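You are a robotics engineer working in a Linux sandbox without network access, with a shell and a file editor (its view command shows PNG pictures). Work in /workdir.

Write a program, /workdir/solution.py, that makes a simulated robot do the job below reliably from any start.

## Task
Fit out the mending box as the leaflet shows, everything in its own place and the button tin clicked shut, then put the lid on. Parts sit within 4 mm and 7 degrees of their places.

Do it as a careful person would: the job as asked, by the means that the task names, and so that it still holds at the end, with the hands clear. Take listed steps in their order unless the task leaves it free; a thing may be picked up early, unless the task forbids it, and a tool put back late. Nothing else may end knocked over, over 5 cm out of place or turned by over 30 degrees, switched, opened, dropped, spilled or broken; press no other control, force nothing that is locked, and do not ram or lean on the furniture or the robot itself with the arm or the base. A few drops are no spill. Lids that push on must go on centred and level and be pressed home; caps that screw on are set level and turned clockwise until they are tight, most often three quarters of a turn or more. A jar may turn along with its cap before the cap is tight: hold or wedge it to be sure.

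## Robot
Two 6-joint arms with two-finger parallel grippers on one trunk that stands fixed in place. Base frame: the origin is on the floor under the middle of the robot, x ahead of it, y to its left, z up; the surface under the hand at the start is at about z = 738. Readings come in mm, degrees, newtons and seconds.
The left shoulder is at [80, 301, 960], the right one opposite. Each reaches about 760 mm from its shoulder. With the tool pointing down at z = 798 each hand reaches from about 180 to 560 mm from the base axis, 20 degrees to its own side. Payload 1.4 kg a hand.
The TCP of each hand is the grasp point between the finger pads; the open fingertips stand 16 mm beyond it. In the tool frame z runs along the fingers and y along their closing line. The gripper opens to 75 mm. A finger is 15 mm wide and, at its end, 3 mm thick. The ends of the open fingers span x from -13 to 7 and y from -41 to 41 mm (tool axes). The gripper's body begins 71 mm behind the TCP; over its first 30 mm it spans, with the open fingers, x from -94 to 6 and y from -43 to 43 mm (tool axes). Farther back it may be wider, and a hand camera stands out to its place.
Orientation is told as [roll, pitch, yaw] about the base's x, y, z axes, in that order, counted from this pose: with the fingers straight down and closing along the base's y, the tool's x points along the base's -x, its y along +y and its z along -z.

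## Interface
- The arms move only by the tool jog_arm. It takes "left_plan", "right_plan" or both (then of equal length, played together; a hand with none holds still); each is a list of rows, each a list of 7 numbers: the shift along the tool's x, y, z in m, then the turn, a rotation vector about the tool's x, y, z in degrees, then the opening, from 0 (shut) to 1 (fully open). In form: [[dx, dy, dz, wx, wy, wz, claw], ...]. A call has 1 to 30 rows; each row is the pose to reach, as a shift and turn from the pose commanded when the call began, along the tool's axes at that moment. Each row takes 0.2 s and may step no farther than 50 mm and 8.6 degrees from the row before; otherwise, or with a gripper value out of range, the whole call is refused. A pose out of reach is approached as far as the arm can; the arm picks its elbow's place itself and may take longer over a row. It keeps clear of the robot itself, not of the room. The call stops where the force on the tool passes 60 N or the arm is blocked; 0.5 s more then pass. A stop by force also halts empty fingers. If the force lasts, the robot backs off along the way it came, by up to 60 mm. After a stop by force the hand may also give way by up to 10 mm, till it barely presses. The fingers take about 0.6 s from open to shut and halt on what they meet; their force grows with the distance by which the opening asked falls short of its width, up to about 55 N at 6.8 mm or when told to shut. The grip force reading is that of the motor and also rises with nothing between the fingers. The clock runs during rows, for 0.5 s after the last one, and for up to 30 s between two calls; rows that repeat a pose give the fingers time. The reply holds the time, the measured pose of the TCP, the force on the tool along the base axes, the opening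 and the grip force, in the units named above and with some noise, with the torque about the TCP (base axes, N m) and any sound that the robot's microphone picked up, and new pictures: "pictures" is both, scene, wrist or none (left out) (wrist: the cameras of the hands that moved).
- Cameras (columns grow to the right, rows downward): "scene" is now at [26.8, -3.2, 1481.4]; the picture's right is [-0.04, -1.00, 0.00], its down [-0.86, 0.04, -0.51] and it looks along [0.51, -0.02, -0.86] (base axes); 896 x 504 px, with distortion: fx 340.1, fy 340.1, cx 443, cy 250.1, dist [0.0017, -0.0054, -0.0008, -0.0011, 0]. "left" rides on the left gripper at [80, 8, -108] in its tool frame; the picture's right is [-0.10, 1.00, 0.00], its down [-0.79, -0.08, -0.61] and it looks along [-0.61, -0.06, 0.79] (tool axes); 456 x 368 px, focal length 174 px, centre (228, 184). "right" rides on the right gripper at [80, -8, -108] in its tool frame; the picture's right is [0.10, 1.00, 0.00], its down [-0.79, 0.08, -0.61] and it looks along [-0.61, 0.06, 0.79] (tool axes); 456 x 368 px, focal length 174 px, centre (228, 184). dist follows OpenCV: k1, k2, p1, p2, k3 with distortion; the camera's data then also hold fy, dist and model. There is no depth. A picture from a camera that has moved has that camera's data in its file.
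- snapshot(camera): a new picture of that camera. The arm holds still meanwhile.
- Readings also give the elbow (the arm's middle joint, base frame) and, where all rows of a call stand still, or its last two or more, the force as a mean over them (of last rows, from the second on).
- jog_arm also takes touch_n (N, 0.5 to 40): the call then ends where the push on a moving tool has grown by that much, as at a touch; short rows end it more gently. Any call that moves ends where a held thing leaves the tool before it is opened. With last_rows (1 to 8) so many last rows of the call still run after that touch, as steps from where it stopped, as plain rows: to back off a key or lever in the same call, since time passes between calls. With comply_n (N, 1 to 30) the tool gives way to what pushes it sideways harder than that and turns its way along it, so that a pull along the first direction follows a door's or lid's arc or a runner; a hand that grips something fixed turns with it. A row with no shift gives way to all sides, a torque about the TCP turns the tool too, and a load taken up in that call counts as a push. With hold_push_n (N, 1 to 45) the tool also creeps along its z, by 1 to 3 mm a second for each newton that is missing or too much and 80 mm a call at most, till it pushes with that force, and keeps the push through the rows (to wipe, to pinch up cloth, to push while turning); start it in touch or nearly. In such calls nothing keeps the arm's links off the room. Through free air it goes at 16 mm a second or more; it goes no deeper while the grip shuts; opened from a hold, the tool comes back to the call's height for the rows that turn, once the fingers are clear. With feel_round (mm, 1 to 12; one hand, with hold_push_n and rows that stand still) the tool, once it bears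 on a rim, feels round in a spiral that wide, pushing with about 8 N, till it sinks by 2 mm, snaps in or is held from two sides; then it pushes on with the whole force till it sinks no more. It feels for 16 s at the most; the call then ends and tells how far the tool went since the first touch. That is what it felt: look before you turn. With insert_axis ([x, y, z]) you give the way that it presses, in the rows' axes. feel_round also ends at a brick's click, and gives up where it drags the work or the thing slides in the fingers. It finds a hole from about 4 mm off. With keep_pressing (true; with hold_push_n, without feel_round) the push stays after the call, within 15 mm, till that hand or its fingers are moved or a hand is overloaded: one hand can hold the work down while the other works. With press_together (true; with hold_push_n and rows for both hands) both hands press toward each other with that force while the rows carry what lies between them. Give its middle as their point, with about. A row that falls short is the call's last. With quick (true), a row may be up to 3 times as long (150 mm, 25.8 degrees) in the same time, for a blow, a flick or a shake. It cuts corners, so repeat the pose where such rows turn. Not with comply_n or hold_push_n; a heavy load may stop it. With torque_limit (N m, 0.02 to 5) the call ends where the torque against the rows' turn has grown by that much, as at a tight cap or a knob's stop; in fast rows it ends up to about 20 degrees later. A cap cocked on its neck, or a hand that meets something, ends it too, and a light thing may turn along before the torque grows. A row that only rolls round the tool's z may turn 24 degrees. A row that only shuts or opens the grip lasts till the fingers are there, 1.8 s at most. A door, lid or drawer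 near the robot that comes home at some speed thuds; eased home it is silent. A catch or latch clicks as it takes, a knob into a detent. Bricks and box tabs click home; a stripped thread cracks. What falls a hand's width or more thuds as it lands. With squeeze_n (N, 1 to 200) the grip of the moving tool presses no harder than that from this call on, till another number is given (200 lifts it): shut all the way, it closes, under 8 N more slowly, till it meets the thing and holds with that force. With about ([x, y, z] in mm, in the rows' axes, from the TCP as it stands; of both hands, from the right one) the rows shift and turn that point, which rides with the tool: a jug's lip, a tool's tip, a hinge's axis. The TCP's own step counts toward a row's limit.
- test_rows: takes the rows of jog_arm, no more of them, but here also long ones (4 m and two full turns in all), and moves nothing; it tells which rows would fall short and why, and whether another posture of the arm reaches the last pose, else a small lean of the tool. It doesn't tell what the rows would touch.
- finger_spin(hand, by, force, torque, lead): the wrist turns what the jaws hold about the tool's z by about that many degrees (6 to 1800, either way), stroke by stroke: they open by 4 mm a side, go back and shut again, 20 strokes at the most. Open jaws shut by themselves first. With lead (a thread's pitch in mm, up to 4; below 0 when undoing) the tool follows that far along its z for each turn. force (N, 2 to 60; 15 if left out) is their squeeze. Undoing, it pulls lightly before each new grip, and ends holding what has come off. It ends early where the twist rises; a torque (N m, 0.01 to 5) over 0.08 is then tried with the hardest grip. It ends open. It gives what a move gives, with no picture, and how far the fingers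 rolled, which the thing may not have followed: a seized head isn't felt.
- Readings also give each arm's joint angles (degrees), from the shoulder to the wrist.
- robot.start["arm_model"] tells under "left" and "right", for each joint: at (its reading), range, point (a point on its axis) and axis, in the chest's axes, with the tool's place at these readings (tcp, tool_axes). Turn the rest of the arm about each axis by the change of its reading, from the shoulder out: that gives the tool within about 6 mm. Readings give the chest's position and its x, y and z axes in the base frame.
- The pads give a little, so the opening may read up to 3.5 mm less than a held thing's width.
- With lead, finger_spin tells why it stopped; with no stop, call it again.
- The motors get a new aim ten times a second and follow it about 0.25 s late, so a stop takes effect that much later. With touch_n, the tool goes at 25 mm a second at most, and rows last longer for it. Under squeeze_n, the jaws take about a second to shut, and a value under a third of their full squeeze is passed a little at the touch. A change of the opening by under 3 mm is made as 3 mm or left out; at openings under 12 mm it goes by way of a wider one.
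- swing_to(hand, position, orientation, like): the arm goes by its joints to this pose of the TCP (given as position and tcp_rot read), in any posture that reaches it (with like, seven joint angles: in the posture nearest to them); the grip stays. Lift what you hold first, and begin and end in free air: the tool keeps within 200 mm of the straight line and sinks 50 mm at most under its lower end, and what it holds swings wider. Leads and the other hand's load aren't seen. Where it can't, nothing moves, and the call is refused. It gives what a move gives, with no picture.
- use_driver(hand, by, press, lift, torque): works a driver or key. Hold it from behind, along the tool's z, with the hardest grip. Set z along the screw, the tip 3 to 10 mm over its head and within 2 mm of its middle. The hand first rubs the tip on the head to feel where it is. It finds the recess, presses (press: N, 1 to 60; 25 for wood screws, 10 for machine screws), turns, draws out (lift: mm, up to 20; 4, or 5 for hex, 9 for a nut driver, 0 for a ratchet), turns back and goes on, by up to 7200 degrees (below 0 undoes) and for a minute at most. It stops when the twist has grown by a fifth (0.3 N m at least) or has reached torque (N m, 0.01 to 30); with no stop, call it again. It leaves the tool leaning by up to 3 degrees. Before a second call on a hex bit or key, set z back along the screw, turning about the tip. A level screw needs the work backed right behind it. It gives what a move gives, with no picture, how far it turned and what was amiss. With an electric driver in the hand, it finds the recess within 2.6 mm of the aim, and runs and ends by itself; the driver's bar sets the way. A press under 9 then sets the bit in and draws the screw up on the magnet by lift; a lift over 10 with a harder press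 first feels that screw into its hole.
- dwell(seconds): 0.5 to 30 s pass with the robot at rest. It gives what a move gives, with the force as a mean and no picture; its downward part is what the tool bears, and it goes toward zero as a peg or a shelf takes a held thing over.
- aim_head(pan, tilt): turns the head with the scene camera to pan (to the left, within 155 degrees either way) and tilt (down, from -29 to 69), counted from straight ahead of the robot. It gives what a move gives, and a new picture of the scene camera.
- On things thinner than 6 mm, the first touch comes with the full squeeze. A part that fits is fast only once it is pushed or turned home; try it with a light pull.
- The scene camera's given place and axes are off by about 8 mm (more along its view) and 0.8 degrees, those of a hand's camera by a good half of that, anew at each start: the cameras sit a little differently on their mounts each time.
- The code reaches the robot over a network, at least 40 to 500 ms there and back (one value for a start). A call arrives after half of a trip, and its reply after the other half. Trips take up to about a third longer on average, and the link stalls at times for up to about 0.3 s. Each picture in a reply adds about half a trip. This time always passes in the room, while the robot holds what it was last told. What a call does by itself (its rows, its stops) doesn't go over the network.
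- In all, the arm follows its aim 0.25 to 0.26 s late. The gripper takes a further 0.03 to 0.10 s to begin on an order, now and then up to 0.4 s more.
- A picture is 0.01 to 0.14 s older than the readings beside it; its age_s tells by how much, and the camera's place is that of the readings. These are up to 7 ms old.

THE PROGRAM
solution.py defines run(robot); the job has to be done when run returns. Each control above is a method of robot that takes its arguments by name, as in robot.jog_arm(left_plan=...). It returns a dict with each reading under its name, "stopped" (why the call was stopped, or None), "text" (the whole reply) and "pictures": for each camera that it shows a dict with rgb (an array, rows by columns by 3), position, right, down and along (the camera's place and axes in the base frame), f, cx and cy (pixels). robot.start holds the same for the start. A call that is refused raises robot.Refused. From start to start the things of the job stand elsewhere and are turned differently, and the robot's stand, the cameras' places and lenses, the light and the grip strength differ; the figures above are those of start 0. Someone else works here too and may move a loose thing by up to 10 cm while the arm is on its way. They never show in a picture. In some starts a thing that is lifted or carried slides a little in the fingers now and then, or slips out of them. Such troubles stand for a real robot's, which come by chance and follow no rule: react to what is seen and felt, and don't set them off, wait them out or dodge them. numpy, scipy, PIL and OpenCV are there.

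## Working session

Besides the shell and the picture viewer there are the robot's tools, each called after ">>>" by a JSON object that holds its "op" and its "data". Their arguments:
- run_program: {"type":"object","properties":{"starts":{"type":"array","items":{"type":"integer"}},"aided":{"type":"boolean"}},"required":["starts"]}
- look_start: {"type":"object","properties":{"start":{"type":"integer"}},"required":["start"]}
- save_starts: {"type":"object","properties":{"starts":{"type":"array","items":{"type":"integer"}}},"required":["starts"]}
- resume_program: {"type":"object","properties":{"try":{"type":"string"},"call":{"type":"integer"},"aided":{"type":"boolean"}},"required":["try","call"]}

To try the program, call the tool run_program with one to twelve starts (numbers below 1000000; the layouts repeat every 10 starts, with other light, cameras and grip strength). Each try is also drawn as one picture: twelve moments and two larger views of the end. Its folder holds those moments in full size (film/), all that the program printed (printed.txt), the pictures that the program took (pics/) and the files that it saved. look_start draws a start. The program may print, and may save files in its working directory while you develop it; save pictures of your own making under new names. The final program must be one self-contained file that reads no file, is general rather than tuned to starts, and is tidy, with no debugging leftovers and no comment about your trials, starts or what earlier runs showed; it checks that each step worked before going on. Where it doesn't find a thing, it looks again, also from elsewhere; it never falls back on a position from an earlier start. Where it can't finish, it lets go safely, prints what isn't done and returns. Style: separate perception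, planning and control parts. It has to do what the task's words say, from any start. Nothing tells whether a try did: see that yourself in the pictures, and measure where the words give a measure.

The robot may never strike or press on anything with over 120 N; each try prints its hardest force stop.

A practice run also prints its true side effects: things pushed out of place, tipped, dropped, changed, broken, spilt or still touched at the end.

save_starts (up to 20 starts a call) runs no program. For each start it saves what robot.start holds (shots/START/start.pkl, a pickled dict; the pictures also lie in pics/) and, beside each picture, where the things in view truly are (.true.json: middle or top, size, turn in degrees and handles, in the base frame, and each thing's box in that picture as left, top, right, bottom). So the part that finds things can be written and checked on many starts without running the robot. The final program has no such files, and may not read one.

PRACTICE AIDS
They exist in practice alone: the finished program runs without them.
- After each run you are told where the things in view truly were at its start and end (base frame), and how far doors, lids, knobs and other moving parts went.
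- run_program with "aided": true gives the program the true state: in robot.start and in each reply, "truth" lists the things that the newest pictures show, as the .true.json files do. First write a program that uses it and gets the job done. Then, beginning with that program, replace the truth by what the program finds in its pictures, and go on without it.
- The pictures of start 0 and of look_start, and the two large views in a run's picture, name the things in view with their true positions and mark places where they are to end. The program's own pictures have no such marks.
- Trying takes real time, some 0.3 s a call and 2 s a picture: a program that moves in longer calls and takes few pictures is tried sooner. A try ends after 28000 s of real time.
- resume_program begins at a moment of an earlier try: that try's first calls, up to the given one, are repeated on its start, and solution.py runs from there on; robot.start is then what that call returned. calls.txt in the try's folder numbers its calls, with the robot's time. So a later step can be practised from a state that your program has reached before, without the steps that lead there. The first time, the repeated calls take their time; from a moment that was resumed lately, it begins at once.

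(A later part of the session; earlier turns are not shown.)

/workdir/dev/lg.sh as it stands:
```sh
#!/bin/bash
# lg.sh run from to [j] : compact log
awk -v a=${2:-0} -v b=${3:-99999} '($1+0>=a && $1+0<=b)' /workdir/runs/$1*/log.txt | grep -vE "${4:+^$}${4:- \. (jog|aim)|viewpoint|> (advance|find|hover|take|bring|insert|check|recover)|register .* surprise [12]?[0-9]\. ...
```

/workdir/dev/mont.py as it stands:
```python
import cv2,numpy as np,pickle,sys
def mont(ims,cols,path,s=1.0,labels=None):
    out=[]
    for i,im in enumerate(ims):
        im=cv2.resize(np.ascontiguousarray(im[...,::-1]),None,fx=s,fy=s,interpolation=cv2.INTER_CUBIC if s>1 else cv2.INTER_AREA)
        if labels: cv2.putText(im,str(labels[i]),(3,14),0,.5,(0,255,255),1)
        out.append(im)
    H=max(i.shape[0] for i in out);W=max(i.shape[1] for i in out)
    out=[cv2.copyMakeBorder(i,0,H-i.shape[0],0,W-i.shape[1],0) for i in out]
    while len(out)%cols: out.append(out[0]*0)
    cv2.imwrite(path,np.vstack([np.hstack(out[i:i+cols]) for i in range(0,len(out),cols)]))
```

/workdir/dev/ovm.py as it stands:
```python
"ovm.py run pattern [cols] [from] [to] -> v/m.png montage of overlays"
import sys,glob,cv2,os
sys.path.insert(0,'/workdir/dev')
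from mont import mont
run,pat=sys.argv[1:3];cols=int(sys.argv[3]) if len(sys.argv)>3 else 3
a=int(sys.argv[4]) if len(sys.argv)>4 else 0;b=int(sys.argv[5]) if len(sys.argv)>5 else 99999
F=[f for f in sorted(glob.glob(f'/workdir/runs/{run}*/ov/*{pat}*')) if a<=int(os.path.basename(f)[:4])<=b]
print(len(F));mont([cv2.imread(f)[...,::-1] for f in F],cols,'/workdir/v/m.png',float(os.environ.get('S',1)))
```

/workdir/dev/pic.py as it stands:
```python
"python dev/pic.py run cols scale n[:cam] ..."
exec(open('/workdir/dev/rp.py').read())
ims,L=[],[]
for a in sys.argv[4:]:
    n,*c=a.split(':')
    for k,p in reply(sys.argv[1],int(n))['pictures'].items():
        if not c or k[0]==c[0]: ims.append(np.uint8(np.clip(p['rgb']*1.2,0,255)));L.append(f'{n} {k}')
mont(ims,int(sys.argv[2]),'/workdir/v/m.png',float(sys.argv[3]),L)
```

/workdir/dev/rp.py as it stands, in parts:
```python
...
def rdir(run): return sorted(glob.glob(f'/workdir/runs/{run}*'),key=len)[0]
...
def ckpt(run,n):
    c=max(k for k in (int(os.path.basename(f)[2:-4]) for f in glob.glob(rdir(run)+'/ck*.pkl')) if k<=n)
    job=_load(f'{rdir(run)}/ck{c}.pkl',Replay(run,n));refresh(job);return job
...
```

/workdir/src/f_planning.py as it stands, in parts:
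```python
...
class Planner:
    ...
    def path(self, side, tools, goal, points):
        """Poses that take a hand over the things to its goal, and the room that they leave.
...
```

```bash
cd /workdir && cat > /tmp/t.py <<'E'
exec(open('/workdir/dev/rp.py').read())
for s in (14,16,17,20,21,25,28,29,32,33):
    run=f'031_start{s}';last=None
    for n in sorted(int(os.path.basename(f)[2:-4]) for f in glob.glob(rdir(run)+'/ck*.pkl')):
        c=ckpt(run,n).world.calibration;v=np.r_[c['left','stretch'],c['right','stretch']]
        if last is None or np.abs(v-last).max()>2.5: print(s,n,v.round());last=v
E
python /tmp/t.py; sed -n 1,89p dev/wrap.py | cut -c1-220
```

```text
14 44 [ 0.  0.  0.  1.  2. -0.]
14 84 [ 0.  0.  0. -3. -0. -2.]
14 220 [-13.   5.  -4.  -3.   0.  -3.]
16 44 [0. 0. 0. 0. 0. 0.]
16 84 [ 0.  0.  0. -0.  0.  7.]
16 131 [-27. -30.  -3.  -0.   1.   7.]
17 45 [0. 0. 0. 0. 0. 0.]
17 117 [-19. -18.   3.   1.  -1.   0.]
17 486 [ -6. -12.  -7.   0.  -1.  -0.]
17 556 [  0.  -8. -20.  -0.  -1.  -1.]
17 631 [ 5. -3. -4. -0. -1. -1.]
17 804 [  5. -12.  -9.  -0.  -1.  -1.]
17 918 [-2. -5. -3.  0. -1. -1.]
17 951 [ 1.  0. -2.  0. -1. -1.]
20 44 [0. 0. 0. 0. 0. 0.]
20 86 [ 0.  0.  0.  3. -0.  2.]
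20 127 [ 0.  0.  0.  0.  0. -1.]
20 168 [ 0. -2. -6.  1.  1. -1.]
20 205 [-7. 19. -2.  1.  1. -1.]
20 280 [-4.  1. -2.  2. -0. -1.]
20 348 [-4.  2. -2.  2. -3. -0.]
20 384 [-3.  1.  2. -0. -4.  1.]
20 648 [-7.  9. -2.  0.  1. -1.]
20 828 [-2.  5. -1. -1.  1. -1.]
21 43 [ 0.  0.  0.  1. -3.  1.]
21 91 [ 0.  0.  0.  2. -6.  6.]
21 134 [ 0.  0.  0. -1. -1. -0.]
21 210 [ 1. -6. -0. -1. -1. -0.]
21 246 [-1.  2. -3. -1. -1. -0.]
21 317 [-1.  2.  1. -1. -1. -0.]
21 359 [-1.  2.  4. -1. -1. -0.]
21 407 [-2.  9.  7. -1. -1. -0.]
21 503 [-5. 10.  4. -1. -1. -0.]
21 554 [-4. 10.  1. -1. -1. -0.]
25 47 [0. 0. 0. 0. 0. 0.]
25 87 [ 0.  0.  0. -1.  5. -1.]
25 212 [-6.  3. -3. -1.  6.  1.]
25 249 [ 0.  3. -4. -1.  5.  1.]
25 314 [ 0. -0. -4. -1.  5.  1.]
25 357 [ 0. -1. -5. -2.  8. -1.]
25 444 [-4. -0. -2. -2.  8. -1.]
25 477 [-3. -3. -1. -2.  8. -1.]
25 728 [-2.  2.  3. -2.  9. -1.]
25 864 [ 5. -2.  2. -2.  9.  0.]
25 1180 [ 4. -3.  3.  4.  1.  4.]
28 48 [0. 0. 0. 0. 0. 0.]
28 131 [ 9.  9. -5. -2. -2.  1.]
28 211 [-4. -1. -3. -3. -2.  0.]
28 251 [-0. -2. -1. -3. -2. -0.]
28 286 [-1. -2.  1. -3. -2.  0.]
28 470 [-3. -4. -1. -2. -2.  0.]
28 648 [-1. -4.  1. -2. -2.  0.]
29 48 [-1. -4. -4.  0.  0.  0.]
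29 103 [ 2.  4.  3.  0.  0. -1.]
29 193 [-2. -1. -1.  3. -6. -1.]
29 278 [ -3.   3. -10.   1.  -5.  -3.]
29 349 [-3. -0. -8.  1. -4. -3.]
29 522 [-3. -1. -1.  1. -4. -2.]
29 557 [ 0. -1. -0.  1. -3. -2.]
29 624 [ 4.  2. -9.  1. -3. -2.]
29 690 [ 1.  2. -1.  1. -3. -2.]
29 801 [ 4.  1. -1.  1. -3. -2.]
32 45 [ 0.  0.  0. -2. -3.  5.]
32 90 [ 0.  0.  0. -3. -3. -4.]
32 196 [ 0.  0.  0. -4. -0. -5.]
32 232 [-0.  1. -3. -5. -0. -5.]
32 267 [-1. -0. -1. -5. -1. -5.]
32 302 [ 1.  1. -3. -5. -0. -5.]
32 338 [-2.  2. -1. -5. -0. -5.]
32 360 [ 6.  9. 17. -5. -0. -5.]
32 447 [  6.   9.  17. -19.  19.  -2.]
32 520 [ -2.  -1.  -1. -19.  19.  -2.]
32 872 [  2.  -1.   3. -19.  19.  -2.]
32 905 [  0.   1.  -0. -19.  19.  -3.]
32 937 [  4.   4.  -0. -19.  19.  -3.]
33 43 [0. 0. 0. 0. 0. 0.]
33 127 [0. 0. 0. 0. 0. 5.]
33 204 [-0. -2. -3. -0. -0.  5.]
33 254 [ 3. -0. -2. -0. -0.  5.]
33 292 [ 1. -3.  1. -0. -0.  5.]


# ---------------- DEV WRAPPER ----------------
import os,sys,time,pickle,traceback,io
np.set_printoptions(suppress=True,linewidth=220,precision=1)
cv2.setNumThreads(1)
_G=globals()
class _P(pickle.Pickler):
    def persistent_id(s,o):
        if isinstance(o,type) and _G.get(o.__name__) is o and o.__module__==Body.__module__: return o.__name__
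        if o is PLATFORM: return 'PLATFORM'
class _U(pickle.Unpickler):
    def persistent_load(s,n): return _G[n]
class D: bad=0;n=0;log=None;depth=0;truth={};job=None;t0=time.time();pics=True;rt=0;fresh={}
def LOG(*a): print(f'{D.n:4d} {D.rt:5.0f}s '+' '*D.depth,*a,file=D.log,flush=True)
def _tn(n): return {'box lid':'mending box lid','box':'mending box'}.get(n,n.replace(' reel',' thread reel').rstrip(' 12'))
def _st(p):
    if p is None or p.T is None: return 'None'
    L=D.truth.get(_tn(p.name),[]);s=f'{p.centre.round(1)} tilt {angle_between(p.T[:3,2],UP):.0f} cert {p.certainty:.2f}'
    if L: s+=f" terr {min((p.centre-t['centre'] for t in L),key=length).round(1)}"+('' if D.fresh[_tn(p.name)]==D.n else '(old)')
    return s
def _pack(o):
    o=dict(o);o['pictures']={c:{**p,'rgb':cv2.imencode('.png',np.asarray(p['rgb']),[cv2.IMWRITE_PNG_COMPRESSION,1])[1]} for c,p in (o.get('pictures') or {}).items()};return o
def _unpack(o):
    o=dict(o);o['pictures']={c:{**p,'rgb':cv2.imdecode(p['rgb'],1)} for c,p in o['pictures'].items()};return o
def _seen(name,kw,o):
    D.n+=1;D.rt=o['t'];T={}
    for t in o.get('truth') or []: T.setdefault(t['name'],[]).append(t);D.fresh[t['name']]=D.n
    D.truth.update(T)
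    sides=[c for c in SIDES if c+'_plan' in kw];c=sides[-1] if sides else 'left'
    extra=[l for l in o['text'].split('\n') if not l.startswith(('t:','left_','right_','chest','head','left joints allow','right joints allow','pictures','truth')) and 'pics/' not in l]
    LOG('.',name[:3],''.join(x[0] for x in sides),len(kw.get(c+'_plan',[])),{k:(np.round(v,2).tolist() if isinstance(v,list) else v) for k,v in kw.items() if '_plan' not in k} or '',o[c+'_position'],'F',o[c+'_contact_for
class Rec:
    def __init__(s,r): s.r,s.start,s.Refused,s.f=r,r.start,r.Refused,open('rec.pkl','wb');pickle.dump((D.n,'start',{},_pack(r.start)),s.f)
    def __getattr__(s,name):
        def call(**kw):
            if os.path.exists('/workdir/STOP') or time.time()-D.t0>MAXT: raise KeyboardInterrupt
            o=getattr(s.r,name)(**kw);_seen(name,kw,o);pickle.dump((D.n,name,kw,_pack(o)),s.f);s.f.flush();return o
        return call
def _ov(tag,body,views,world):
    if not D.pics or body is None or body.T is None or not views: return
    ims=[]
    for v in views[-3:]:
        c=v.project(body.centre).clip(0,v.size);r=float(np.clip(1.5*body.reach*v.f/length(body.centre-v.eye),30,190));s=150/r
        M=np.array([[s,0,150-c[0]*s],[0,s,150-c[1]*s]]);im=cv2.warpAffine(np.clip(v.rgb*1.15,0,255).astype(np.uint8),M,(300,300),flags=cv2.INTER_CUBIC)
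        w=body.outward(body.edges(v.eye)[0]);w=w[v.sees(w,[body]+world.fixed()+world.known(body)+v.hands,.3)]
        for p in v.project(w): cv2.circle(im,tuple(np.int32((M@[*p,1])*16).tolist()),10,(0,255,255),-1,cv2.LINE_AA,4)
        ims.append(im)
    im=np.hstack(ims)[...,::-1].copy();cv2.putText(im,f'{D.n} {tag} {body.name}',(3,14),0,.5,(0,255,255),1)
    os.makedirs('ov',exist_ok=True);cv2.imwrite(f"ov/{D.n:04d}_{tag}_{body.name.replace(' ','_')}.jpg",im)
def _hook(cls,name,after=None,before=None):
    f=getattr(cls,name)
    def g(s,*a,**k):
        if before: before(s,*a,**k)
        t=time.process_time();D.depth+=1
        try: r=f(s,*a,**k)
        except Exception as e:
            if not hasattr(e,'told'):
                e.told=1;LOG('MISHAP',name,e);D.bad+=1
                if not isinstance(e,Mishap): traceback.print_exc(file=D.log)
            raise
        finally: D.depth-=1
        m=after and after(s,r,*a,**k)
        if m: LOG(name,m,f'[{time.process_time()-t:.1f}s]')
        return r
    setattr(cls,name,g)
def _tl(T): return 'None' if T is None else f'{T[:3,3].round()} tilt {angle_between(T[:3,2],-UP):.0f}'
def _ck(s,part):
    r=s.arms.robot;s.arms.robot=None
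    if D.pics:
        with open(f'ck{D.n}.pkl','wb') as f: _P(f).dump((D.n,s,D.truth,D.fresh))
    s.arms.robot=r;LOG('ATTEMPT',part.name,part.failures,f'real {time.time()-D.t0:.0f} cpu {time.process_time():.0f}')
    if os.path.exists('/workdir/STOP') or os.path.exists('STOP') or (STOP_AT or '#') in part.name or D.bad>=MAXBAD: raise KeyboardInterrupt
exec(open('/workdir/dev/hooks.py').read())
_run=run
def _load(path,robot):
    D.n,job,D.truth,D.fresh=_U(open(path,'rb')).load();job.arms.robot=robot;return job
def run(robot):
    D.log=open('log.txt','w');init=Job.__init__
    def keep(s,r):
        if RESUME: s.__dict__.update(_load(RESUME,r).__dict__);s.arms.reply=r.start;Job.get_bearings=lambda s:None;refresh(s)
        else: init(s,r)
        D.job=s
    Job.__init__=keep
    Job.finish=(lambda f:lambda s:(f(s) if sum(not p.seated for p in s.world.parts)<8 else None))(Job.finish)
    try: _run(Rec(robot))
    except KeyboardInterrupt: print('stopped')
    except Exception: traceback.print_exc(file=D.log);print(traceback.format_exc()[-500:])
    LOG('END',[p.name for p in D.job.world.parts if not p.seated],f'real {time.time()-D.t0:.0f} cpu {time.process_time():.0f}')
```

```bash
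cd /workdir && X="path|register|viewpoint" W=170 dev/lg.sh 031_start33 500 660 | grep -v "review \(pin\|darn\|tape\|button\|tin\)" | cut -c1-170 | head -70;  python dev/ovm.py 031_start33 silver 3 500 660
```

```text
500 search_for SilThi:0
502 search_for SilThi:0
505 search_for SilThi:16!21
508 review silver thimble True [431.5 458.9 757.7] tilt 94 cert 0.12 terr [3.5 -10.1 -2.3]
511 review silver thimble True [438.4 488.9 751.6] tilt 94 cert 0.20 terr [10.4 19.9 -8.4]
513 search_for SilThi:18!39
515 review silver thimble False None
519 search_for SilThi:0
519 pick silver thimble cost 25.5 left [439 490 764] tilt 4 width 22 stations 71 [6.5s]
522 review silver thimble True [425.4 467.4 757.4] tilt 94 cert 0.14 terr [-2.6 -1.6 -2.6]
522 pick silver thimble cost 19.8 left [427 468 769] tilt 4 width 18 stations 71 [6.4s]
524 review silver thimble True [426.7 472.5 761] tilt 0 cert 0.13 terr [-1.3 3.5 1]
524 pick silver thimble cost 6.4 left [424 471 770] tilt 22 width 18 stations 1
526 review silver thimble False None
526 MISHAP hover it is no longer where it was
526 ATTEMPT gold thimble 0 real 1623 cpu 257
528 review gold thimble True [379 237.9 757.7] tilt 94 cert 0.24 terr [-4 -0.1 -0.3]
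530 review gold thimble True [381.2 238.6 757.3] tilt 94 cert 0.41 terr [-1.8 0.6 -0.7]
530 search_for SilThi:0
530 search_for SilThi:0
530 pick gold thimble cost 17.0 left [381 237 769] tilt 4 width 18 stations 71 [6.3s]
533 review gold thimble True [382 239.8 758.3] tilt 94 cert 0.43 terr [-1 1.8 0.3]
541 lower 0.0
542 review gold thimble True [382.2 240.5 757.9] tilt 94 cert 0.34 terr [-0.8 2.5 -0.1]
543 lower -0.1
545 put cost 15.1 [300 145 763] tilt 3 onward 13.3 tilt 94
548 in_hand gold thimble agr 0.49 moved(tool) [-1.3 -0.7 0.2 -0 -0 -0] off seat [-132.8 31.9 59.2 68.6 -64.6 -2.1] own-only 0 [-1.1 -0.8 -1.2]
548 > set_down
553 lower 13.0
557 review gold thimble True [300.9 147.1 751.1] tilt 94 cert 0.24 terr [-1.1 2.1 -0.9]
559 review gold thimble True [300.7 147 750.7] tilt 94 cert 0.30 terr [-1.3 2 -1.3]
559 search_for SilThi:9!364
559 search_for SilThi:9!364
559 pick gold thimble cost 9.4 left [295 140 760] tilt 34 width 18 stations 1
562 review gold thimble True [301 145.6 750.4] tilt 94 cert 0.41 terr [-1 0.6 -1.6]
570 lower 0.4
571 review gold thimble True [300.6 146 750.9] tilt 94 cert 0.49 terr [-1.4 1 -1.1]
572 lower 0.3
574 put cost 4.8 [430 121 800] tilt 60 onward 0.0 tilt 0
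578 in_hand gold thimble agr 0.55 moved(tool) [-1.1 0.2 0.3 -0 0 0] off seat [1.5 0.2 49.1 0.2 0.1 0]  [-0.3 1.3 0.6]
580 in_hand gold thimble agr 0.46 moved(tool) [0.2 0.3 -0.4 -0 0 0] off seat [0.2 0.8 27.4 -0.1 -0.1 0]  [-0.5 2 -0]
587 lower 4.3
587 sink True [2.8 -0.2 1.3]
590 seen_through 0.00 agr 0.62
590 check_seat gold thimble True off [-0.1 0.4 1.4 -1.4 0.1 0] [440.2 121.7 793.9] tilt 1 cert 0.49 terr [-0.8 1.7 -0.1]
590 ATTEMPT silver thimble 1.0 real 1749 cpu 273
592 review silver thimble False None
594 search_for SilThi:12
596 review silver thimble True [431.2 470.8 760.4] tilt 0 cert 0.09 terr [3.2 1.8 0.4]
598 review silver thimble False None
606 search_for SilThi:10!689
606 search_for SilThi:13!692
608 review silver thimble False None
611 search_for SilThi:0
613 search_for SilThi:0
615 search_for SilThi:0
617 search_for SilThi:9!24
619 review silver thimble True [428.3 472.1 759.9] tilt 0 cert 0.23 terr [0.3 3.1 -0.1]
621 review silver thimble True [425.9 475 761.9] tilt 0 cert 0.13 terr [-2.1 6 1.9]
624 review silver thimble True [426.1 473 764.1] tilt 2 cert 0.19 terr [-1.9 4 4.1]
626 search_for SilThi:0
628 search_for SilThi:0
628 pick silver thimble cost 5.9 left [423 471 773] tilt 23 width 18 stations 1
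630 review silver thimble True [426 472.6 764.6] tilt 2 cert 0.16 terr [-2 3.6 4.6]
640 lower 1.1
641 review silver thimble True [427.5 472.9 759.5] tilt 180 cert 0.17 terr [-0.5 3.9 -0.5]
642 MISHAP take the fingers did not get round it
642 ATTEMPT silver thimble 2.0 real 1876 cpu 294
644 review silver thimble True [429 472 760.2] tilt 0 cert 0.13 terr [1 3 0.2]
646 review silver thimble True [427.4 471.8 764.5] tilt 0 cert 0.12 terr [-0.6 2.8 4.5]
12
```

View /workdir/v/m.png

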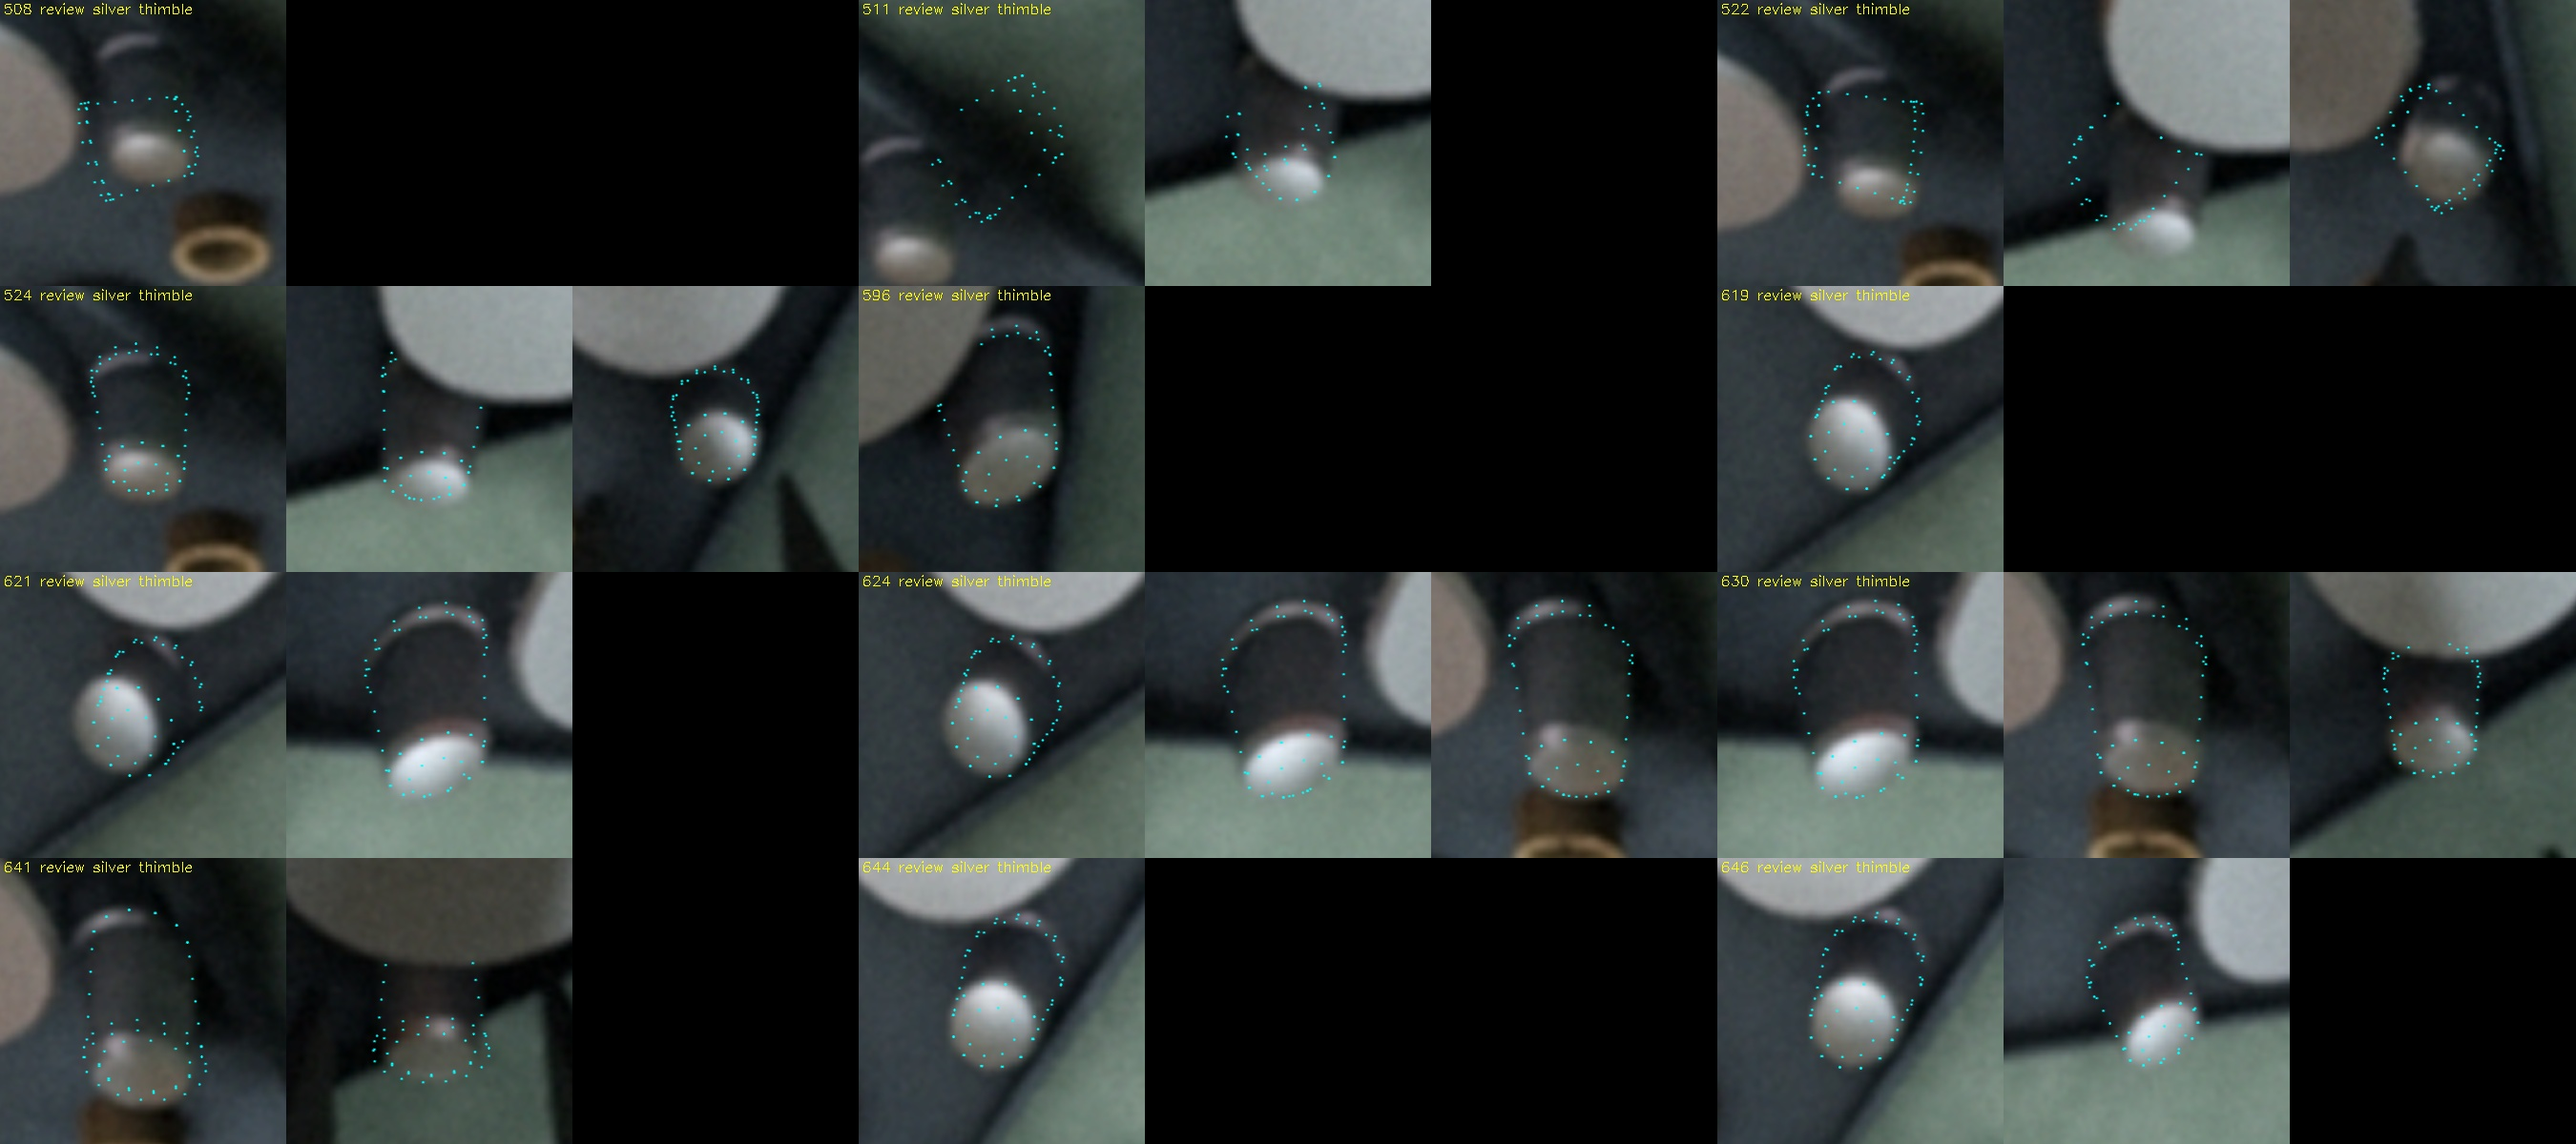

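```bash
cd /workdir && cat src/c_vision.py src/c_vision2.py
```

```text
# ======================================================================================
# Perception
# ======================================================================================

class View:
    """A picture with a pinhole camera; told is the camera's pose as given, T as estimated."""

    def __init__(self, picture, camera=None, reply=None):
        self.camera, self.reply, self.hands, self.spotter, self.registered = camera, reply, [], None, False
        self.f, self.centre = picture["f"], np.array([picture["cx"], picture["cy"]]) - 0.5
        self.rgb = np.asarray(picture["rgb"], np.float32)
        if picture.get("dist") is not None:
            K = np.array([[self.f, 0, self.centre[0]], [0, self.f, self.centre[1]], [0, 0, 1]])
            real = K.copy()
            real[1, 1] = picture.get("fy", self.f)
            maps = cv2.initUndistortRectifyMap(real, np.asarray(picture["dist"], float), None, K,
                                               self.rgb.shape[1::-1], cv2.CV_32FC1)
            self.rgb = np.clip(cv2.remap(self.rgb, *maps, cv2.INTER_CUBIC, borderMode=cv2.BORDER_REPLICATE), 0, 255)
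        self.size = np.array(self.rgb.shape[1::-1])
        self.told = np.eye(4)
        self.told[:3, :3] = Rotation.from_matrix(np.c_[picture["right"], picture["down"], picture["along"]]).as_matrix()
        self.told[:3, 3] = picture["position"]
        self.T = self.told.copy()

    @property
    def eye(self):
        return self.T[:3, 3]

    def project(self, points):
        local = (points - self.eye) @ self.T[:3, :3]
        return local[..., :2] / np.maximum(local[..., 2:], 1e-3) * self.f + self.centre

    def rays(self, pixels):
        flat = (np.asarray(pixels, float) - self.centre) / self.f
        return unit(np.concatenate([flat, np.ones_like(flat[..., :1])], -1)) @ self.T[:3, :3].T

    def on_level(self, pixels, z):
        rays = self.rays(pixels)
        return self.eye + rays * ((z - self.eye[2]) / np.minimum(rays[..., 2:], -1e-3))

    def shows(self, pixels, margin=0):
        return ((pixels > margin) & (pixels < self.size - 1 - margin)).all(-1)

    def sees(self, points, bodies, slack):
        """Which of the points are in the picture and not hidden by the bodies."""
        return self.shows(self.project(points), 5) & unhidden(points, self.eye, bodies, slack)

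    def sample(self, pixels, image=None):
        """Interpolated values of the picture, or of a map of its size, at a 2-D array of pixels."""
        return cv2.remap(self.rgb if image is None else image, np.float32(pixels), None, cv2.INTER_LINEAR,
                         borderMode=cv2.BORDER_REPLICATE)


class Outline:
    """The visible edges of a body in a view, each with the colours expected across it."""

    ACROSS = np.arange(-3.25, 3.3, 0.5)

    def __init__(self, view, body, others):
        self.view, self.body = view, body
        scene = [body] + [b for b in others if b.name != body.name]
        points, tangents = body.edges(view.eye)
        world = body.outward(points)
        keep = np.flatnonzero(view.shows(view.project(world), 4))
        offset = world[keep] - view.eye
        distance = np.linalg.norm(offset, axis=1)
        keep = keep[trace(scene, view.eye, offset / distance[:, None])[0] > distance - 0.3]
        pixels = view.project(world[keep])
        along = unit(view.project(body.outward(points[keep] + 0.1 * tangents[keep])) - pixels)
        normals = along[:, ::-1] * [1, -1]
        rays = view.rays(pixels[:, None] + self.ACROSS[:, None] * normals[:, None])
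        colours = trace(scene, view.eye, rays.reshape(-1, 3))[1].reshape(-1, len(self.ACROSS), 3)
        steps = np.diff(colours, axis=1)
        clear = np.linalg.norm(steps[:, steps.shape[1] // 2], axis=1) > 22
        self.points, self.pixels, self.normals = points[keep][clear], pixels[clear], normals[clear]
        self.index = keep[clear]
        self.flanks = tint(colours[clear][:, [3, -4]])
        self.plain = np.linalg.norm(steps[clear][:, [3, 4, 5, 7, 8, 9]], axis=-1).sum(1) < 20
        self.steps = ndimage.gaussian_filter1d(steps[clear], 1.7, axis=1, mode="constant")

    def __len__(self):
        return len(self.points)

    def match(self, span):
        """Scores how well the picture agrees with each edge at shifts up to span pixels across it.

        Either the colours change across the edge as expected, or there is a step between the expected hues in any light.
        """
        self.shifts = np.arange(-2 * span, 2 * span + 1) / 2
        across = np.arange(-3.25 - span, 3.3 + span, 0.5)
        line = self.pixels[:, None] + across[:, None] * self.normals[:, None]
        along = (self.normals[:, ::-1] * [1, -1])[:, None]
        colours = sum(self.view.sample(line + k * along) for k in (-0.8, 0, 0.8)) / 3
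        count = self.steps.shape[1]
        window, peak = np.float32(np.exp(-0.5 * ((np.arange(count) - count // 2) / [[4.0], [1.7]]) ** 2))
        slides = np.lib.stride_tricks.sliding_window_view(np.diff(colours, axis=1), count, axis=1)
        common = np.einsum("nsck,nkc->ns", slides, self.steps * window[:, None])
        power = np.einsum("nsck,k->ns", slides * slides, window) + 40
        expected = (self.steps ** 2).sum(2) @ window[:, None]
        step = np.linalg.norm(slides @ (peak * window), axis=-1) / np.sqrt(peak ** 2 @ window * power)
        tints = tint(colours)
        gaps = np.stack([tints[:, k:k + len(self.shifts)] for k in (3, count - 3)], 2) - self.flanks[:, None]
        alike = np.exp(-0.5 * (gaps ** 2).sum(2) @ np.square([0.4, 0.4, 0.15])) * self.plain[:, None]
        self.scores = np.maximum(common / np.sqrt(expected * (power + 0.08 * expected)), step * alike)

    def offsets(self):
        """How far each edge has moved across itself since the outline was taken."""
        return ((self.view.project(self.body.outward(self.points)) - self.pixels) * self.normals).sum(1)

    def best(self, near, spread):
        """Each edge's most likely shift, given that it lies about so near to a guess, and its score."""
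        s = self.scores
        peaks = np.where((s[:, 1:-1] >= s[:, :-2]) & (s[:, 1:-1] > s[:, 2:]), s[:, 1:-1], 0)
        k = (peaks ** 3 / (1 + ((self.shifts[1:-1] - near[:, None]) / spread) ** 2)).argmax(1) + 1
        rows = np.arange(len(s))
        a, b, c = s[rows, k - 1], s[rows, k], s[rows, k + 1]
        return self.shifts[k] + np.clip(0.25 * (c - a) / np.maximum(2 * b - a - c, 1e-6), -0.5, 0.5), peaks[rows, k - 1]

    def confirmed(self):
        """Which of the edges the picture shows where the body now puts them."""
        now = self.offsets()
        shift, score = self.best(now, 0.7)
        return (score > 0.5) & (np.abs(shift - now) < 1)


def agreement(outlines, doubt):
    """The share of the edges that are confirmed, reckoned as if there were so many more that are not."""
    return float(sum(outline.confirmed().sum() for outline in outlines) / (sum(map(len, outlines)) + doubt))


def fit(arrange, count, sights, spans=(5, 2), extra=None):
    """Fits models to pictures.

    arrange(x) places cameras and bodies by count numbers that are a priori standard normal.
    sights() gives (view, body, other bodies) for all that is to be compared. extra(), if given,
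    returns further residuals in units of their uncertainty. Returns x, its covariance and the outlines.
    """
    x, covariance, outlines = np.zeros(count), np.eye(count), []
    for span in spans:
        arrange(x)
        outlines = [o for o in (Outline(*sight) for sight in sights()) if len(o) >= 6]
        if not outlines:
            break

        def readings(values):
            arrange(values)
            return np.concatenate([o.offsets() for o in outlines] + [extra() if extra else []])

        for outline in outlines:
            outline.match(span)
        base = readings(x)
        J = np.array([readings(x + 1e-3 * e) - base for e in np.eye(count)]).T / 1e-3
        ends = np.cumsum([len(o) for o in outlines])
        step = np.zeros(count)
        for spread in np.geomspace(span * 0.8, 0.45, 9):
            now = base + J @ step
            wanted, weights = np.zeros(len(base)), np.ones(len(base))
            for outline, end in zip(outlines, ends):
                rows = slice(end - len(outline), end)
                wanted[rows], score = outline.best(now[rows], spread)
                trust = np.clip((score - 0.3) / 0.5, 0, 1) ** 2 / (1 + ((wanted[rows] - now[rows]) / spread / 1.5) ** 2) ** 2
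                weights[rows] = trust / (spread ** 2 * (1 + len(outline) / 150))
            covariance = np.linalg.inv(J.T @ (J * weights[:, None]) + np.eye(count))
            step = covariance @ (J.T @ (weights * (wanted - base)) - x)
        x = x + step
    arrange(x)
    return x, covariance, outlines


def search(arrange, trials, sight):
    """Of many trial values for arrange, the one whose edges fall best on those of the picture."""
    arrange(np.zeros(trials.shape[1]))
    outline = Outline(*sight)
    view, body = outline.view, outline.body
    if len(outline) < 6:
        return np.zeros(trials.shape[1])
    some = np.linspace(0, len(outline) - 1, min(len(outline), 400)).astype(int)
    drift = []
    for e in np.eye(trials.shape[1]):
        arrange(1e-3 * e)
        drift.append((view.project(body.outward(outline.points[some])) - outline.pixels[some]) / 1e-3)
    smooth = cv2.GaussianBlur(view.rgb, (0, 0), 1.2)
    slopes = [cv2.Sobel(smooth, -1, *order, scale=1 / 8) for order in ((1, 0), (0, 1))]
    strength = np.sqrt((slopes[0] ** 2 + slopes[1] ** 2).sum(2, keepdims=True) + 60)
    expected = unit(outline.steps[some, 5:8].sum(1))
    scores = []
    for batch in np.array_split(trials, 1 + len(trials) // 1000):
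        pixels = outline.pixels[some] + np.tensordot(batch, drift, 1)
        scores.append(sum(np.einsum("tnc,nc->t", view.sample(pixels, slopes[k] / strength) * view.shows(pixels)[..., None],
                                    expected * outline.normals[some, k, None]) for k in (0, 1)))
    best = trials[np.concatenate(scores).argmax()]
    arrange(best)
    return best


def grid(*ranges):
    """All combinations of steps within each (reach, step) to either side of zero."""
    axes = [np.arange(-int(reach / step), int(reach / step) + 1) * step for reach, step in ranges]
    return np.stack(np.meshgrid(*axes, indexing="ij"), -1).reshape(-1, len(axes)).astype(float)


UNLIKE = 2.3
CELL = 4.0
MAP = np.stack(np.meshgrid(np.arange(40, 960, CELL), np.arange(-900, 1000, CELL), [0.0]), -1)[:, :, 0]
REACHES = np.array([np.linalg.norm((MAP - SHOULDERS[side])[..., :2], axis=-1) for side in SIDES])


def chroma(rgb):
    """Two numbers for the hue and depth of a colour, and the logarithm of its brightness."""
    total = rgb.sum(-1, keepdims=True) + 45
    return np.concatenate([rgb @ np.float32([[0.71, 0.41], [-0.71, 0.41], [0, -0.82]]) / total, np.log(total)], -1)


def tint(rgb):
    """A colour in units of how much the look of one paint varies."""
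    c = chroma(rgb)
    depth = np.linalg.norm(c[..., :2], axis=-1, keepdims=True) + 1e-6
    return np.concatenate([2.8 * c[..., :2] * np.arcsinh(depth / 0.1) / depth, 2.2 * c[..., 2:]], -1)


def unlike(gap):
    return np.minimum(np.log1p((gap * gap).sum(-1)), UNLIKE)


def unlike_paint(seen, expected):
    """How badly a tint fits an expected one; it may well be darker, for lying in a shadow."""
    gap = seen - expected
    gap[..., 2] = np.maximum(gap[..., 2], 0.6 * gap[..., 2])
    return unlike(gap)


def pixel_grid(width, height):
    return np.stack(np.meshgrid(np.arange(width), np.arange(height)), -1)


def blurred(image, sigma):
    return cv2.GaussianBlur(np.float32(image), (0, 0), sigma)


def commonest(hues, usual):
    """The most frequent of the hues that are not far from the usual one."""
    weights = np.exp(-0.5 * ((hues - usual) ** 2).sum(1) / 0.028 ** 2)
    counts = np.histogram2d(*(hues - usual).T, 81, [(-0.1, 0.1)] * 2, weights=weights)[0]
    return usual + (np.array(np.unravel_index(blurred(counts, 3).argmax(), counts.shape)) - 40) * 0.2 / 81


def expanse(hues, hue):
    """Where a picture has one hue, which may drift slowly across it."""
    gaps, drift = blurred(hues - hue, 1.4), 0
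    for _ in range(3):
        alike = np.linalg.norm(gaps - drift, axis=-1) < 0.0115
        drift = blurred(gaps * alike[..., None], 20) / (blurred(alike, 20)[..., None] + 0.05)
    return alike


def room_within(area):
    """How far each cell of an area of the map lies from its border."""
    return np.minimum(cv2.distanceTransform(np.uint8(area), cv2.DIST_L2, 5), 1e4) * CELL


def grown(area, distance):
    return room_within(~area) <= distance if distance > 0 else room_within(area) > -distance


def pieces(area, gap=0):
    """The cells of each connected piece of an area, the largest first."""
    labels, count = ndimage.label(grown(area, gap) if gap else area)
    return sorted((MAP[area & (labels == k + 1)] for k in range(count)), key=len, reverse=True)


def corners_of(cells):
    """The corners of the convex outline of some cells, anticlockwise."""
    corners = cv2.approxPolyDP(cv2.convexHull(np.float32(cells[:, :2])), CELL, True)[:, 0]
    return np.c_[corners, np.zeros(len(corners))]


def best_rectangle(values, seed):
    """The cells of the rectangle round a point over which the values of the map's cells add up to the most."""
    def span(steps, weights):
        sums, zero = np.cumsum(np.bincount(steps.ravel() - steps.min(), weights.ravel())), -steps.min()
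        return (steps > sums[:zero].argmin() - zero) & (steps <= sums[zero:].argmax())

    def at_angle(angle):
        xs, ys, _ = np.moveaxis(np.int32(((MAP - seed) @ spin(angle)[:3, :3] / CELL).round()), -1, 0)
        wide = span(ys, values * span(xs, values))
        return wide & span(xs, values * wide)

    return max(map(at_angle, np.arange(-45, 45, 0.75)), key=lambda cells: values[cells].sum())


def covered(outlines):
    """The cells of the map that lie within any of some convex outlines."""
    cells = np.zeros(MAP.shape[:2], np.uint8)
    for corners in outlines:
        cv2.fillConvexPoly(cells, cv2.convexHull(np.int32(((corners - MAP[0, 0])[:, :2] / CELL).round())), 1)
    return cells > 0


def round_about(places, radius):
    return covered(place + radius * ring(16) for place in places)


def footprints(bodies):
    return covered(body.outward(body.corners) for body in bodies)


class Spotter:
    """Finds things in one view by their colours, where the backdrop does not explain the picture."""

    def __init__(self, view, backdrop, level, top):
        self.view, self.backdrop = view, backdrop
        shape = view.rgb.shape[:2]
        depth, expected, owner = trace(backdrop, view.eye, view.rays(pixel_grid(*view.size)).reshape(-1, 3))
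        grounds = np.array([body.solids[0].paint for body in backdrop] + ["table"])[owner].reshape(shape)
        colours = chroma(blurred(view.rgb, 0.7))
        strange, light, cover = np.full(shape, UNLIKE), np.zeros(shape), np.full(shape, 1e-3)
        spots = view.on_level(pixel_grid(*view.size), level)[..., :2]
        over_top = view.sample((spots - MAP[0, 0, :2]) / CELL, np.float32(top)) > 0.5
        misfits, hues = {paint: np.full(shape, np.inf) for paint in ("table", "tray")}, {"table": 1.0}
        self.clear, self.vivid = grounds != "hand", np.linalg.norm(colours[..., :2], axis=-1) > 0.2
        for paint in misfits:
            usual, samples = chroma(np.float32(PAINT[paint])), colours[(grounds == paint) & over_top][::7]
            if len(samples) < 50:
                continue
            hues[paint] = commonest(samples[:, :2], usual[:2])
            off = (colours[..., :2] - hues[paint]) / 0.02
            bright = colours[..., 2] > np.median(samples[:, 2]) + 0.33
            misfits[paint] = (off * off).sum(-1) + 2 * bright
            bare = (grounds == paint) & (misfits[paint] < 2)
            for _ in range(2):
                weight, total = blurred(bare, 10) + 1e-4, blurred(bare * (colours[..., 2] - usual[2]), 10)
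                brighter = colours[..., 2] - usual[2] - total / weight
                bare &= np.abs(brighter) < 0.3
            light, cover = light + total, cover + weight
            gap = np.dstack([off, np.maximum(brighter, 0) / 0.14, np.minimum(brighter, 0) / 0.55])
            strange = np.minimum(strange, np.where(weight > 0.01, unlike(gap), UNLIKE))
        if view.camera == "scene":
            self.bare = self.clear & expanse(colours[..., :2], hues["table"])
            self.like_tray = misfits["tray"] < np.minimum(misfits["table"], 2)
        light = np.clip(blurred(light, 12) / blurred(cover, 12), -0.8, 0.4)
        self.lit = np.float32(view.rgb * np.exp(-0.8 * light)[..., None])
        built = np.where(np.isin(grounds, ("table", "tray")), UNLIKE, unlike_paint(tint(self.lit), tint(expected).reshape(*shape, 3)))
        built[(grounds == "table") & ~over_top] = 1.0
        built[grounds == "paper"] *= 0.75
        built[~self.clear] = 0
        self.strange = np.float32(np.minimum(strange, ndimage.minimum_filter(built, 3)))
        self.screen = np.float32(np.where(np.isin(grounds, ("paper", "basket")), depth.reshape(shape), 1e4))

    def mapped(self, image, level):
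        pixels = self.view.project(MAP + UP * level)
        return (self.view.sample(pixels, np.float32(image)) > 0.5) & self.view.shows(pixels)

    def places(self, body, level, others, area, count):
        """Where within an area of the table's map the body's colours gather most."""
        view = self.view
        points = MAP + UP * level
        pixels = view.project(points)
        strange = self.strange.copy()
        for other in others:
            corners = view.project(other.outward(other.corners))
            if np.abs(corners).max() < 5000:
                cv2.fillConvexPoly(strange, cv2.convexHull(np.int32(corners.round())), 0)
        seen = tint(view.sample(pixels, self.lit))
        shades = tint(np.outer((1, 0.7, 0.45), PAINT[body.paint]))
        gain = view.sample(pixels, strange) - 0.4 - np.min([unlike(seen - shade) for shade in shades], 0)
        unscreened = view.sample(pixels, self.screen) > np.linalg.norm(points - view.eye, axis=-1)
        gain = np.maximum(gain, 0) * view.shows(pixels) * grown(area, 30) * unscreened
        width = 0.4 * body.reach / CELL
        gain = (blurred(gain, width) - 0.8 * blurred(gain, 2.2 * width)) * area
        places, least = [], 0.1 * max(gain.max(), 0.02)
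        while len(places) < count and gain.max() > least:
            places.append(points[np.unravel_index(gain.argmax(), gain.shape)])
            gain[np.linalg.norm(points - places[-1], axis=-1) < max(0.85 * body.reach, 20)] = 0
        return places


class Patch:
    """A small square of a view around a place, in which poses of a thing are compared with the picture."""

    def __init__(self, spotter, thing, place, others, leeway):
        self.view, self.thing, self.place = view, _, _ = spotter.view, thing, place
        distance, along = length(place - view.eye), unit(place - view.eye)
        self.grain = max(thing.grain, 0.6 * distance / view.f)
        self.width, self.slide = 2 * int(thing.reach * thing.scale * 1.1 / self.grain) + 7, int(leeway / self.grain)
        right = unit(np.cross(along, view.T[:3, 1]))
        self.axes = np.array([right, np.cross(along, right)]) * self.grain
        size = self.width + 2 * self.slide
        points = place + (pixel_grid(size, size) - size // 2) @ self.axes
        pixels, rays = view.project(points), unit(points - view.eye)
        self.seen = tint(view.sample(pixels, spotter.lit))
        depth, colour, owner = (a.reshape(size, size, *a.shape[1:]) for a in trace(others + spotter.backdrop, view.eye, rays.reshape(-1, 3)))
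        explained = np.where((owner >= 0) & (owner < len(others)), 0.7 * unlike_paint(self.seen, tint(colour)), UNLIKE)
        self.strange = np.minimum(view.sample(pixels, spotter.strange), ndimage.minimum_filter(explained, 3))
        self.open = (depth > distance - 0.6 * thing.reach) & view.shows(pixels)
        self.rays = rays[self.slide:size - self.slide, self.slide:size - self.slide].reshape(-1, 3)
        self.gains = {}

    def gain(self, key, colour):
        """How much better than the backdrop this colour explains each pixel, for each slide."""
        if key not in self.gains:
            gain = np.float32((self.strange - 0.3 - unlike_paint(self.seen, tint(colour))) * self.open)
            self.gains[key] = np.lib.stride_tricks.sliding_window_view(gain, (2 * self.slide + 1,) * 2)
        return self.gains[key]

    def centred(self, T, point):
        """The pose shifted on its level until the thing's middle is seen at a point."""
        middle = self.thing.at(T).centre
        return moved(T, self.view.on_level(self.view.project(point), middle[2]) - middle) if self.slide else T

    def match(self, T):
        """Slides the thing to where it explains most; gives the area explained, the area in view and the pose."""
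        T = self.centred(T, self.place)
        _, colour, owner = trace([self.thing.at(T)], self.view.eye, self.rays)
        gap, nearest = ndimage.distance_transform_edt(owner.reshape(-1, self.width) < 0, return_indices=True)
        rows, columns = np.nonzero(gap <= 3)
        colour = colour.reshape(-1, self.width, 3)[tuple(nearest[:, rows, columns])]
        keys, firsts, groups = np.unique(np.round(np.log(colour) * 5) @ [1, 64, 4096], return_index=True, return_inverse=True)
        inside, beside, total = gap[rows, columns] == 0, gap[rows, columns] > 1, np.zeros((2 * self.slide + 1,) * 2)
        for group, (key, first) in enumerate(zip(keys, firsts)):
            gain, own, rim = self.gain(key, colour[first]), inside & (groups == group), beside & (groups == group)
            total += gain[rows[own], columns[own]].sum(0) - 0.8 * np.maximum(gain[rows[rim], columns[rim]], 0).sum(0)
        down, across = np.unravel_index(total.argmax(), total.shape)
        in_view = self.open[rows[inside] + down, columns[inside] + across].sum()
        T = self.centred(T, self.place + (np.array([across, down]) - self.slide) @ self.axes)
        return total.max() / (UNLIKE - 0.3) * self.grain ** 2, in_view * self.grain ** 2, T
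```

```bash
cd /workdir && X="path|register|viewpoint|search_for" W=140 dev/lg.sh 031_start28 420 780 | grep "silver\|MISHAP" | cut -c1-140 | head -44;  S=0.6 python dev/ovm.py 031_start28 silver 4 420 780
```

```text
425 ATTEMPT silver thimble 0 real 1400 cpu 206
427 review silver thimble True [329.7 -220.6 760] tilt 94 cert 0.38 terr [-84.3 -742.6 3]
429 review silver thimble True [329.7 -220.4 759.9] tilt 94 cert 0.12 terr [-84.3 -742.4 2.9]
439 review silver thimble False None
445 review silver thimble False None
449 review silver thimble True [837.5 166.7 753.9] tilt 94 cert 0.14 terr [423.5 -355.3 -3.1]
451 review silver thimble True [838.4 163.6 753.7] tilt 94 cert 0.21 terr [424.4 -358.4 -3.3]
455 review silver thimble False None
460 review silver thimble False None
466 review silver thimble False None
470 review silver thimble False None
470 pick silver thimble cost inf None None width None stations 0
470 MISHAP hover no hand can get it to its place
532 ATTEMPT silver thimble 1.0 real 1619 cpu 236
535 review silver thimble True [854 157.9 754.1] tilt 94 cert 0.22 terr [440 -364.1 -2.9]
538 review silver thimble True [824.8 169.1 766.1] tilt 105 cert 0.24 terr [410.8 -352.9 9.1]
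541 review silver thimble True [858.8 156.7 753.5] tilt 94 cert 0.23 terr [444.8 -365.3 -3.5]
541 pick silver thimble cost inf None None width None stations 0
541 MISHAP hover no hand can get it to its place
541 ATTEMPT silver thimble 2.0 real 1647 cpu 241
543 review silver thimble True [856.7 160.1 753.8] tilt 94 cert 0.29 terr [442.7 -361.9 -3.2]
545 review silver thimble True [857 162 753.6] tilt 94 cert 0.19 terr [443 -360 -3.4]
547 review silver thimble True [852.4 156.4 754.2] tilt 94 cert 0.16 terr [438.4 -365.6 -2.8]
551 review silver thimble False None
561 review silver thimble True [408.4 520.1 761.3] tilt 0 cert 0.19 terr [-5.6 -1.9 4.3]
564 review silver thimble True [410.2 521.4 761.6] tilt 0 cert 0.17 terr [-3.8 -0.6 4.6]
566 review silver thimble True [405.6 518.3 761.9] tilt 0 cert 0.15 terr [-8.4 -3.7 4.9]
570 review silver thimble True [855.1 159.6 753.8] tilt 94 cert 0.19 terr [441.1 -362.4 -3.2]
572 review silver thimble True [856 160.2 753.8] tilt 94 cert 0.16 terr [442 -361.8 -3.2]
574 review silver thimble True [838 168.6 762.2] tilt 101 cert 0.20 terr [424 -353.4 5.2]
582 review silver thimble True [857.7 162.3 754.2] tilt 94 cert 0.24 terr [443.7 -359.7 -2.8]
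584 review silver thimble True [845.8 164.3 753.4] tilt 94 cert 0.20 terr [431.8 -357.7 -3.6]
586 review silver thimble True [848.2 160.7 753.6] tilt 94 cert 0.24 terr [434.2 -361.3 -3.4]
591 review silver thimble False None
597 review silver thimble False None
601 review silver thimble True [347.7 -312.3 759.8] tilt 94 cert 0.36 terr [-66.3 -834.3 2.8]
603 review silver thimble False None
603 pick silver thimble cost 4.5 left [405 518 769] tilt 0 width 17 stations 1
606 review silver thimble True [413.2 527.8 753.9] tilt 94 cert 0.16 terr [-0.8 5.8 -3.1]
606 pick silver thimble cost 17.3 left [414 527 766] tilt 12 width 17 stations 71 [5.6s]
608 review silver thimble False None
608 MISHAP hover it is no longer where it was
608 ATTEMPT silver thimble 3.0 real 1821 cpu 276
619 review silver thimble False None
55
```

```bash
cd /workdir && python dev/pic.py 031_start28 3 1.4 427:r 449:l 561:l 564:l 566:l 606:l && cp v/m.png v/m1.png; S=0.7 python dev/ovm.py 031_start28 silver 2 555 607
```

```text
11
```

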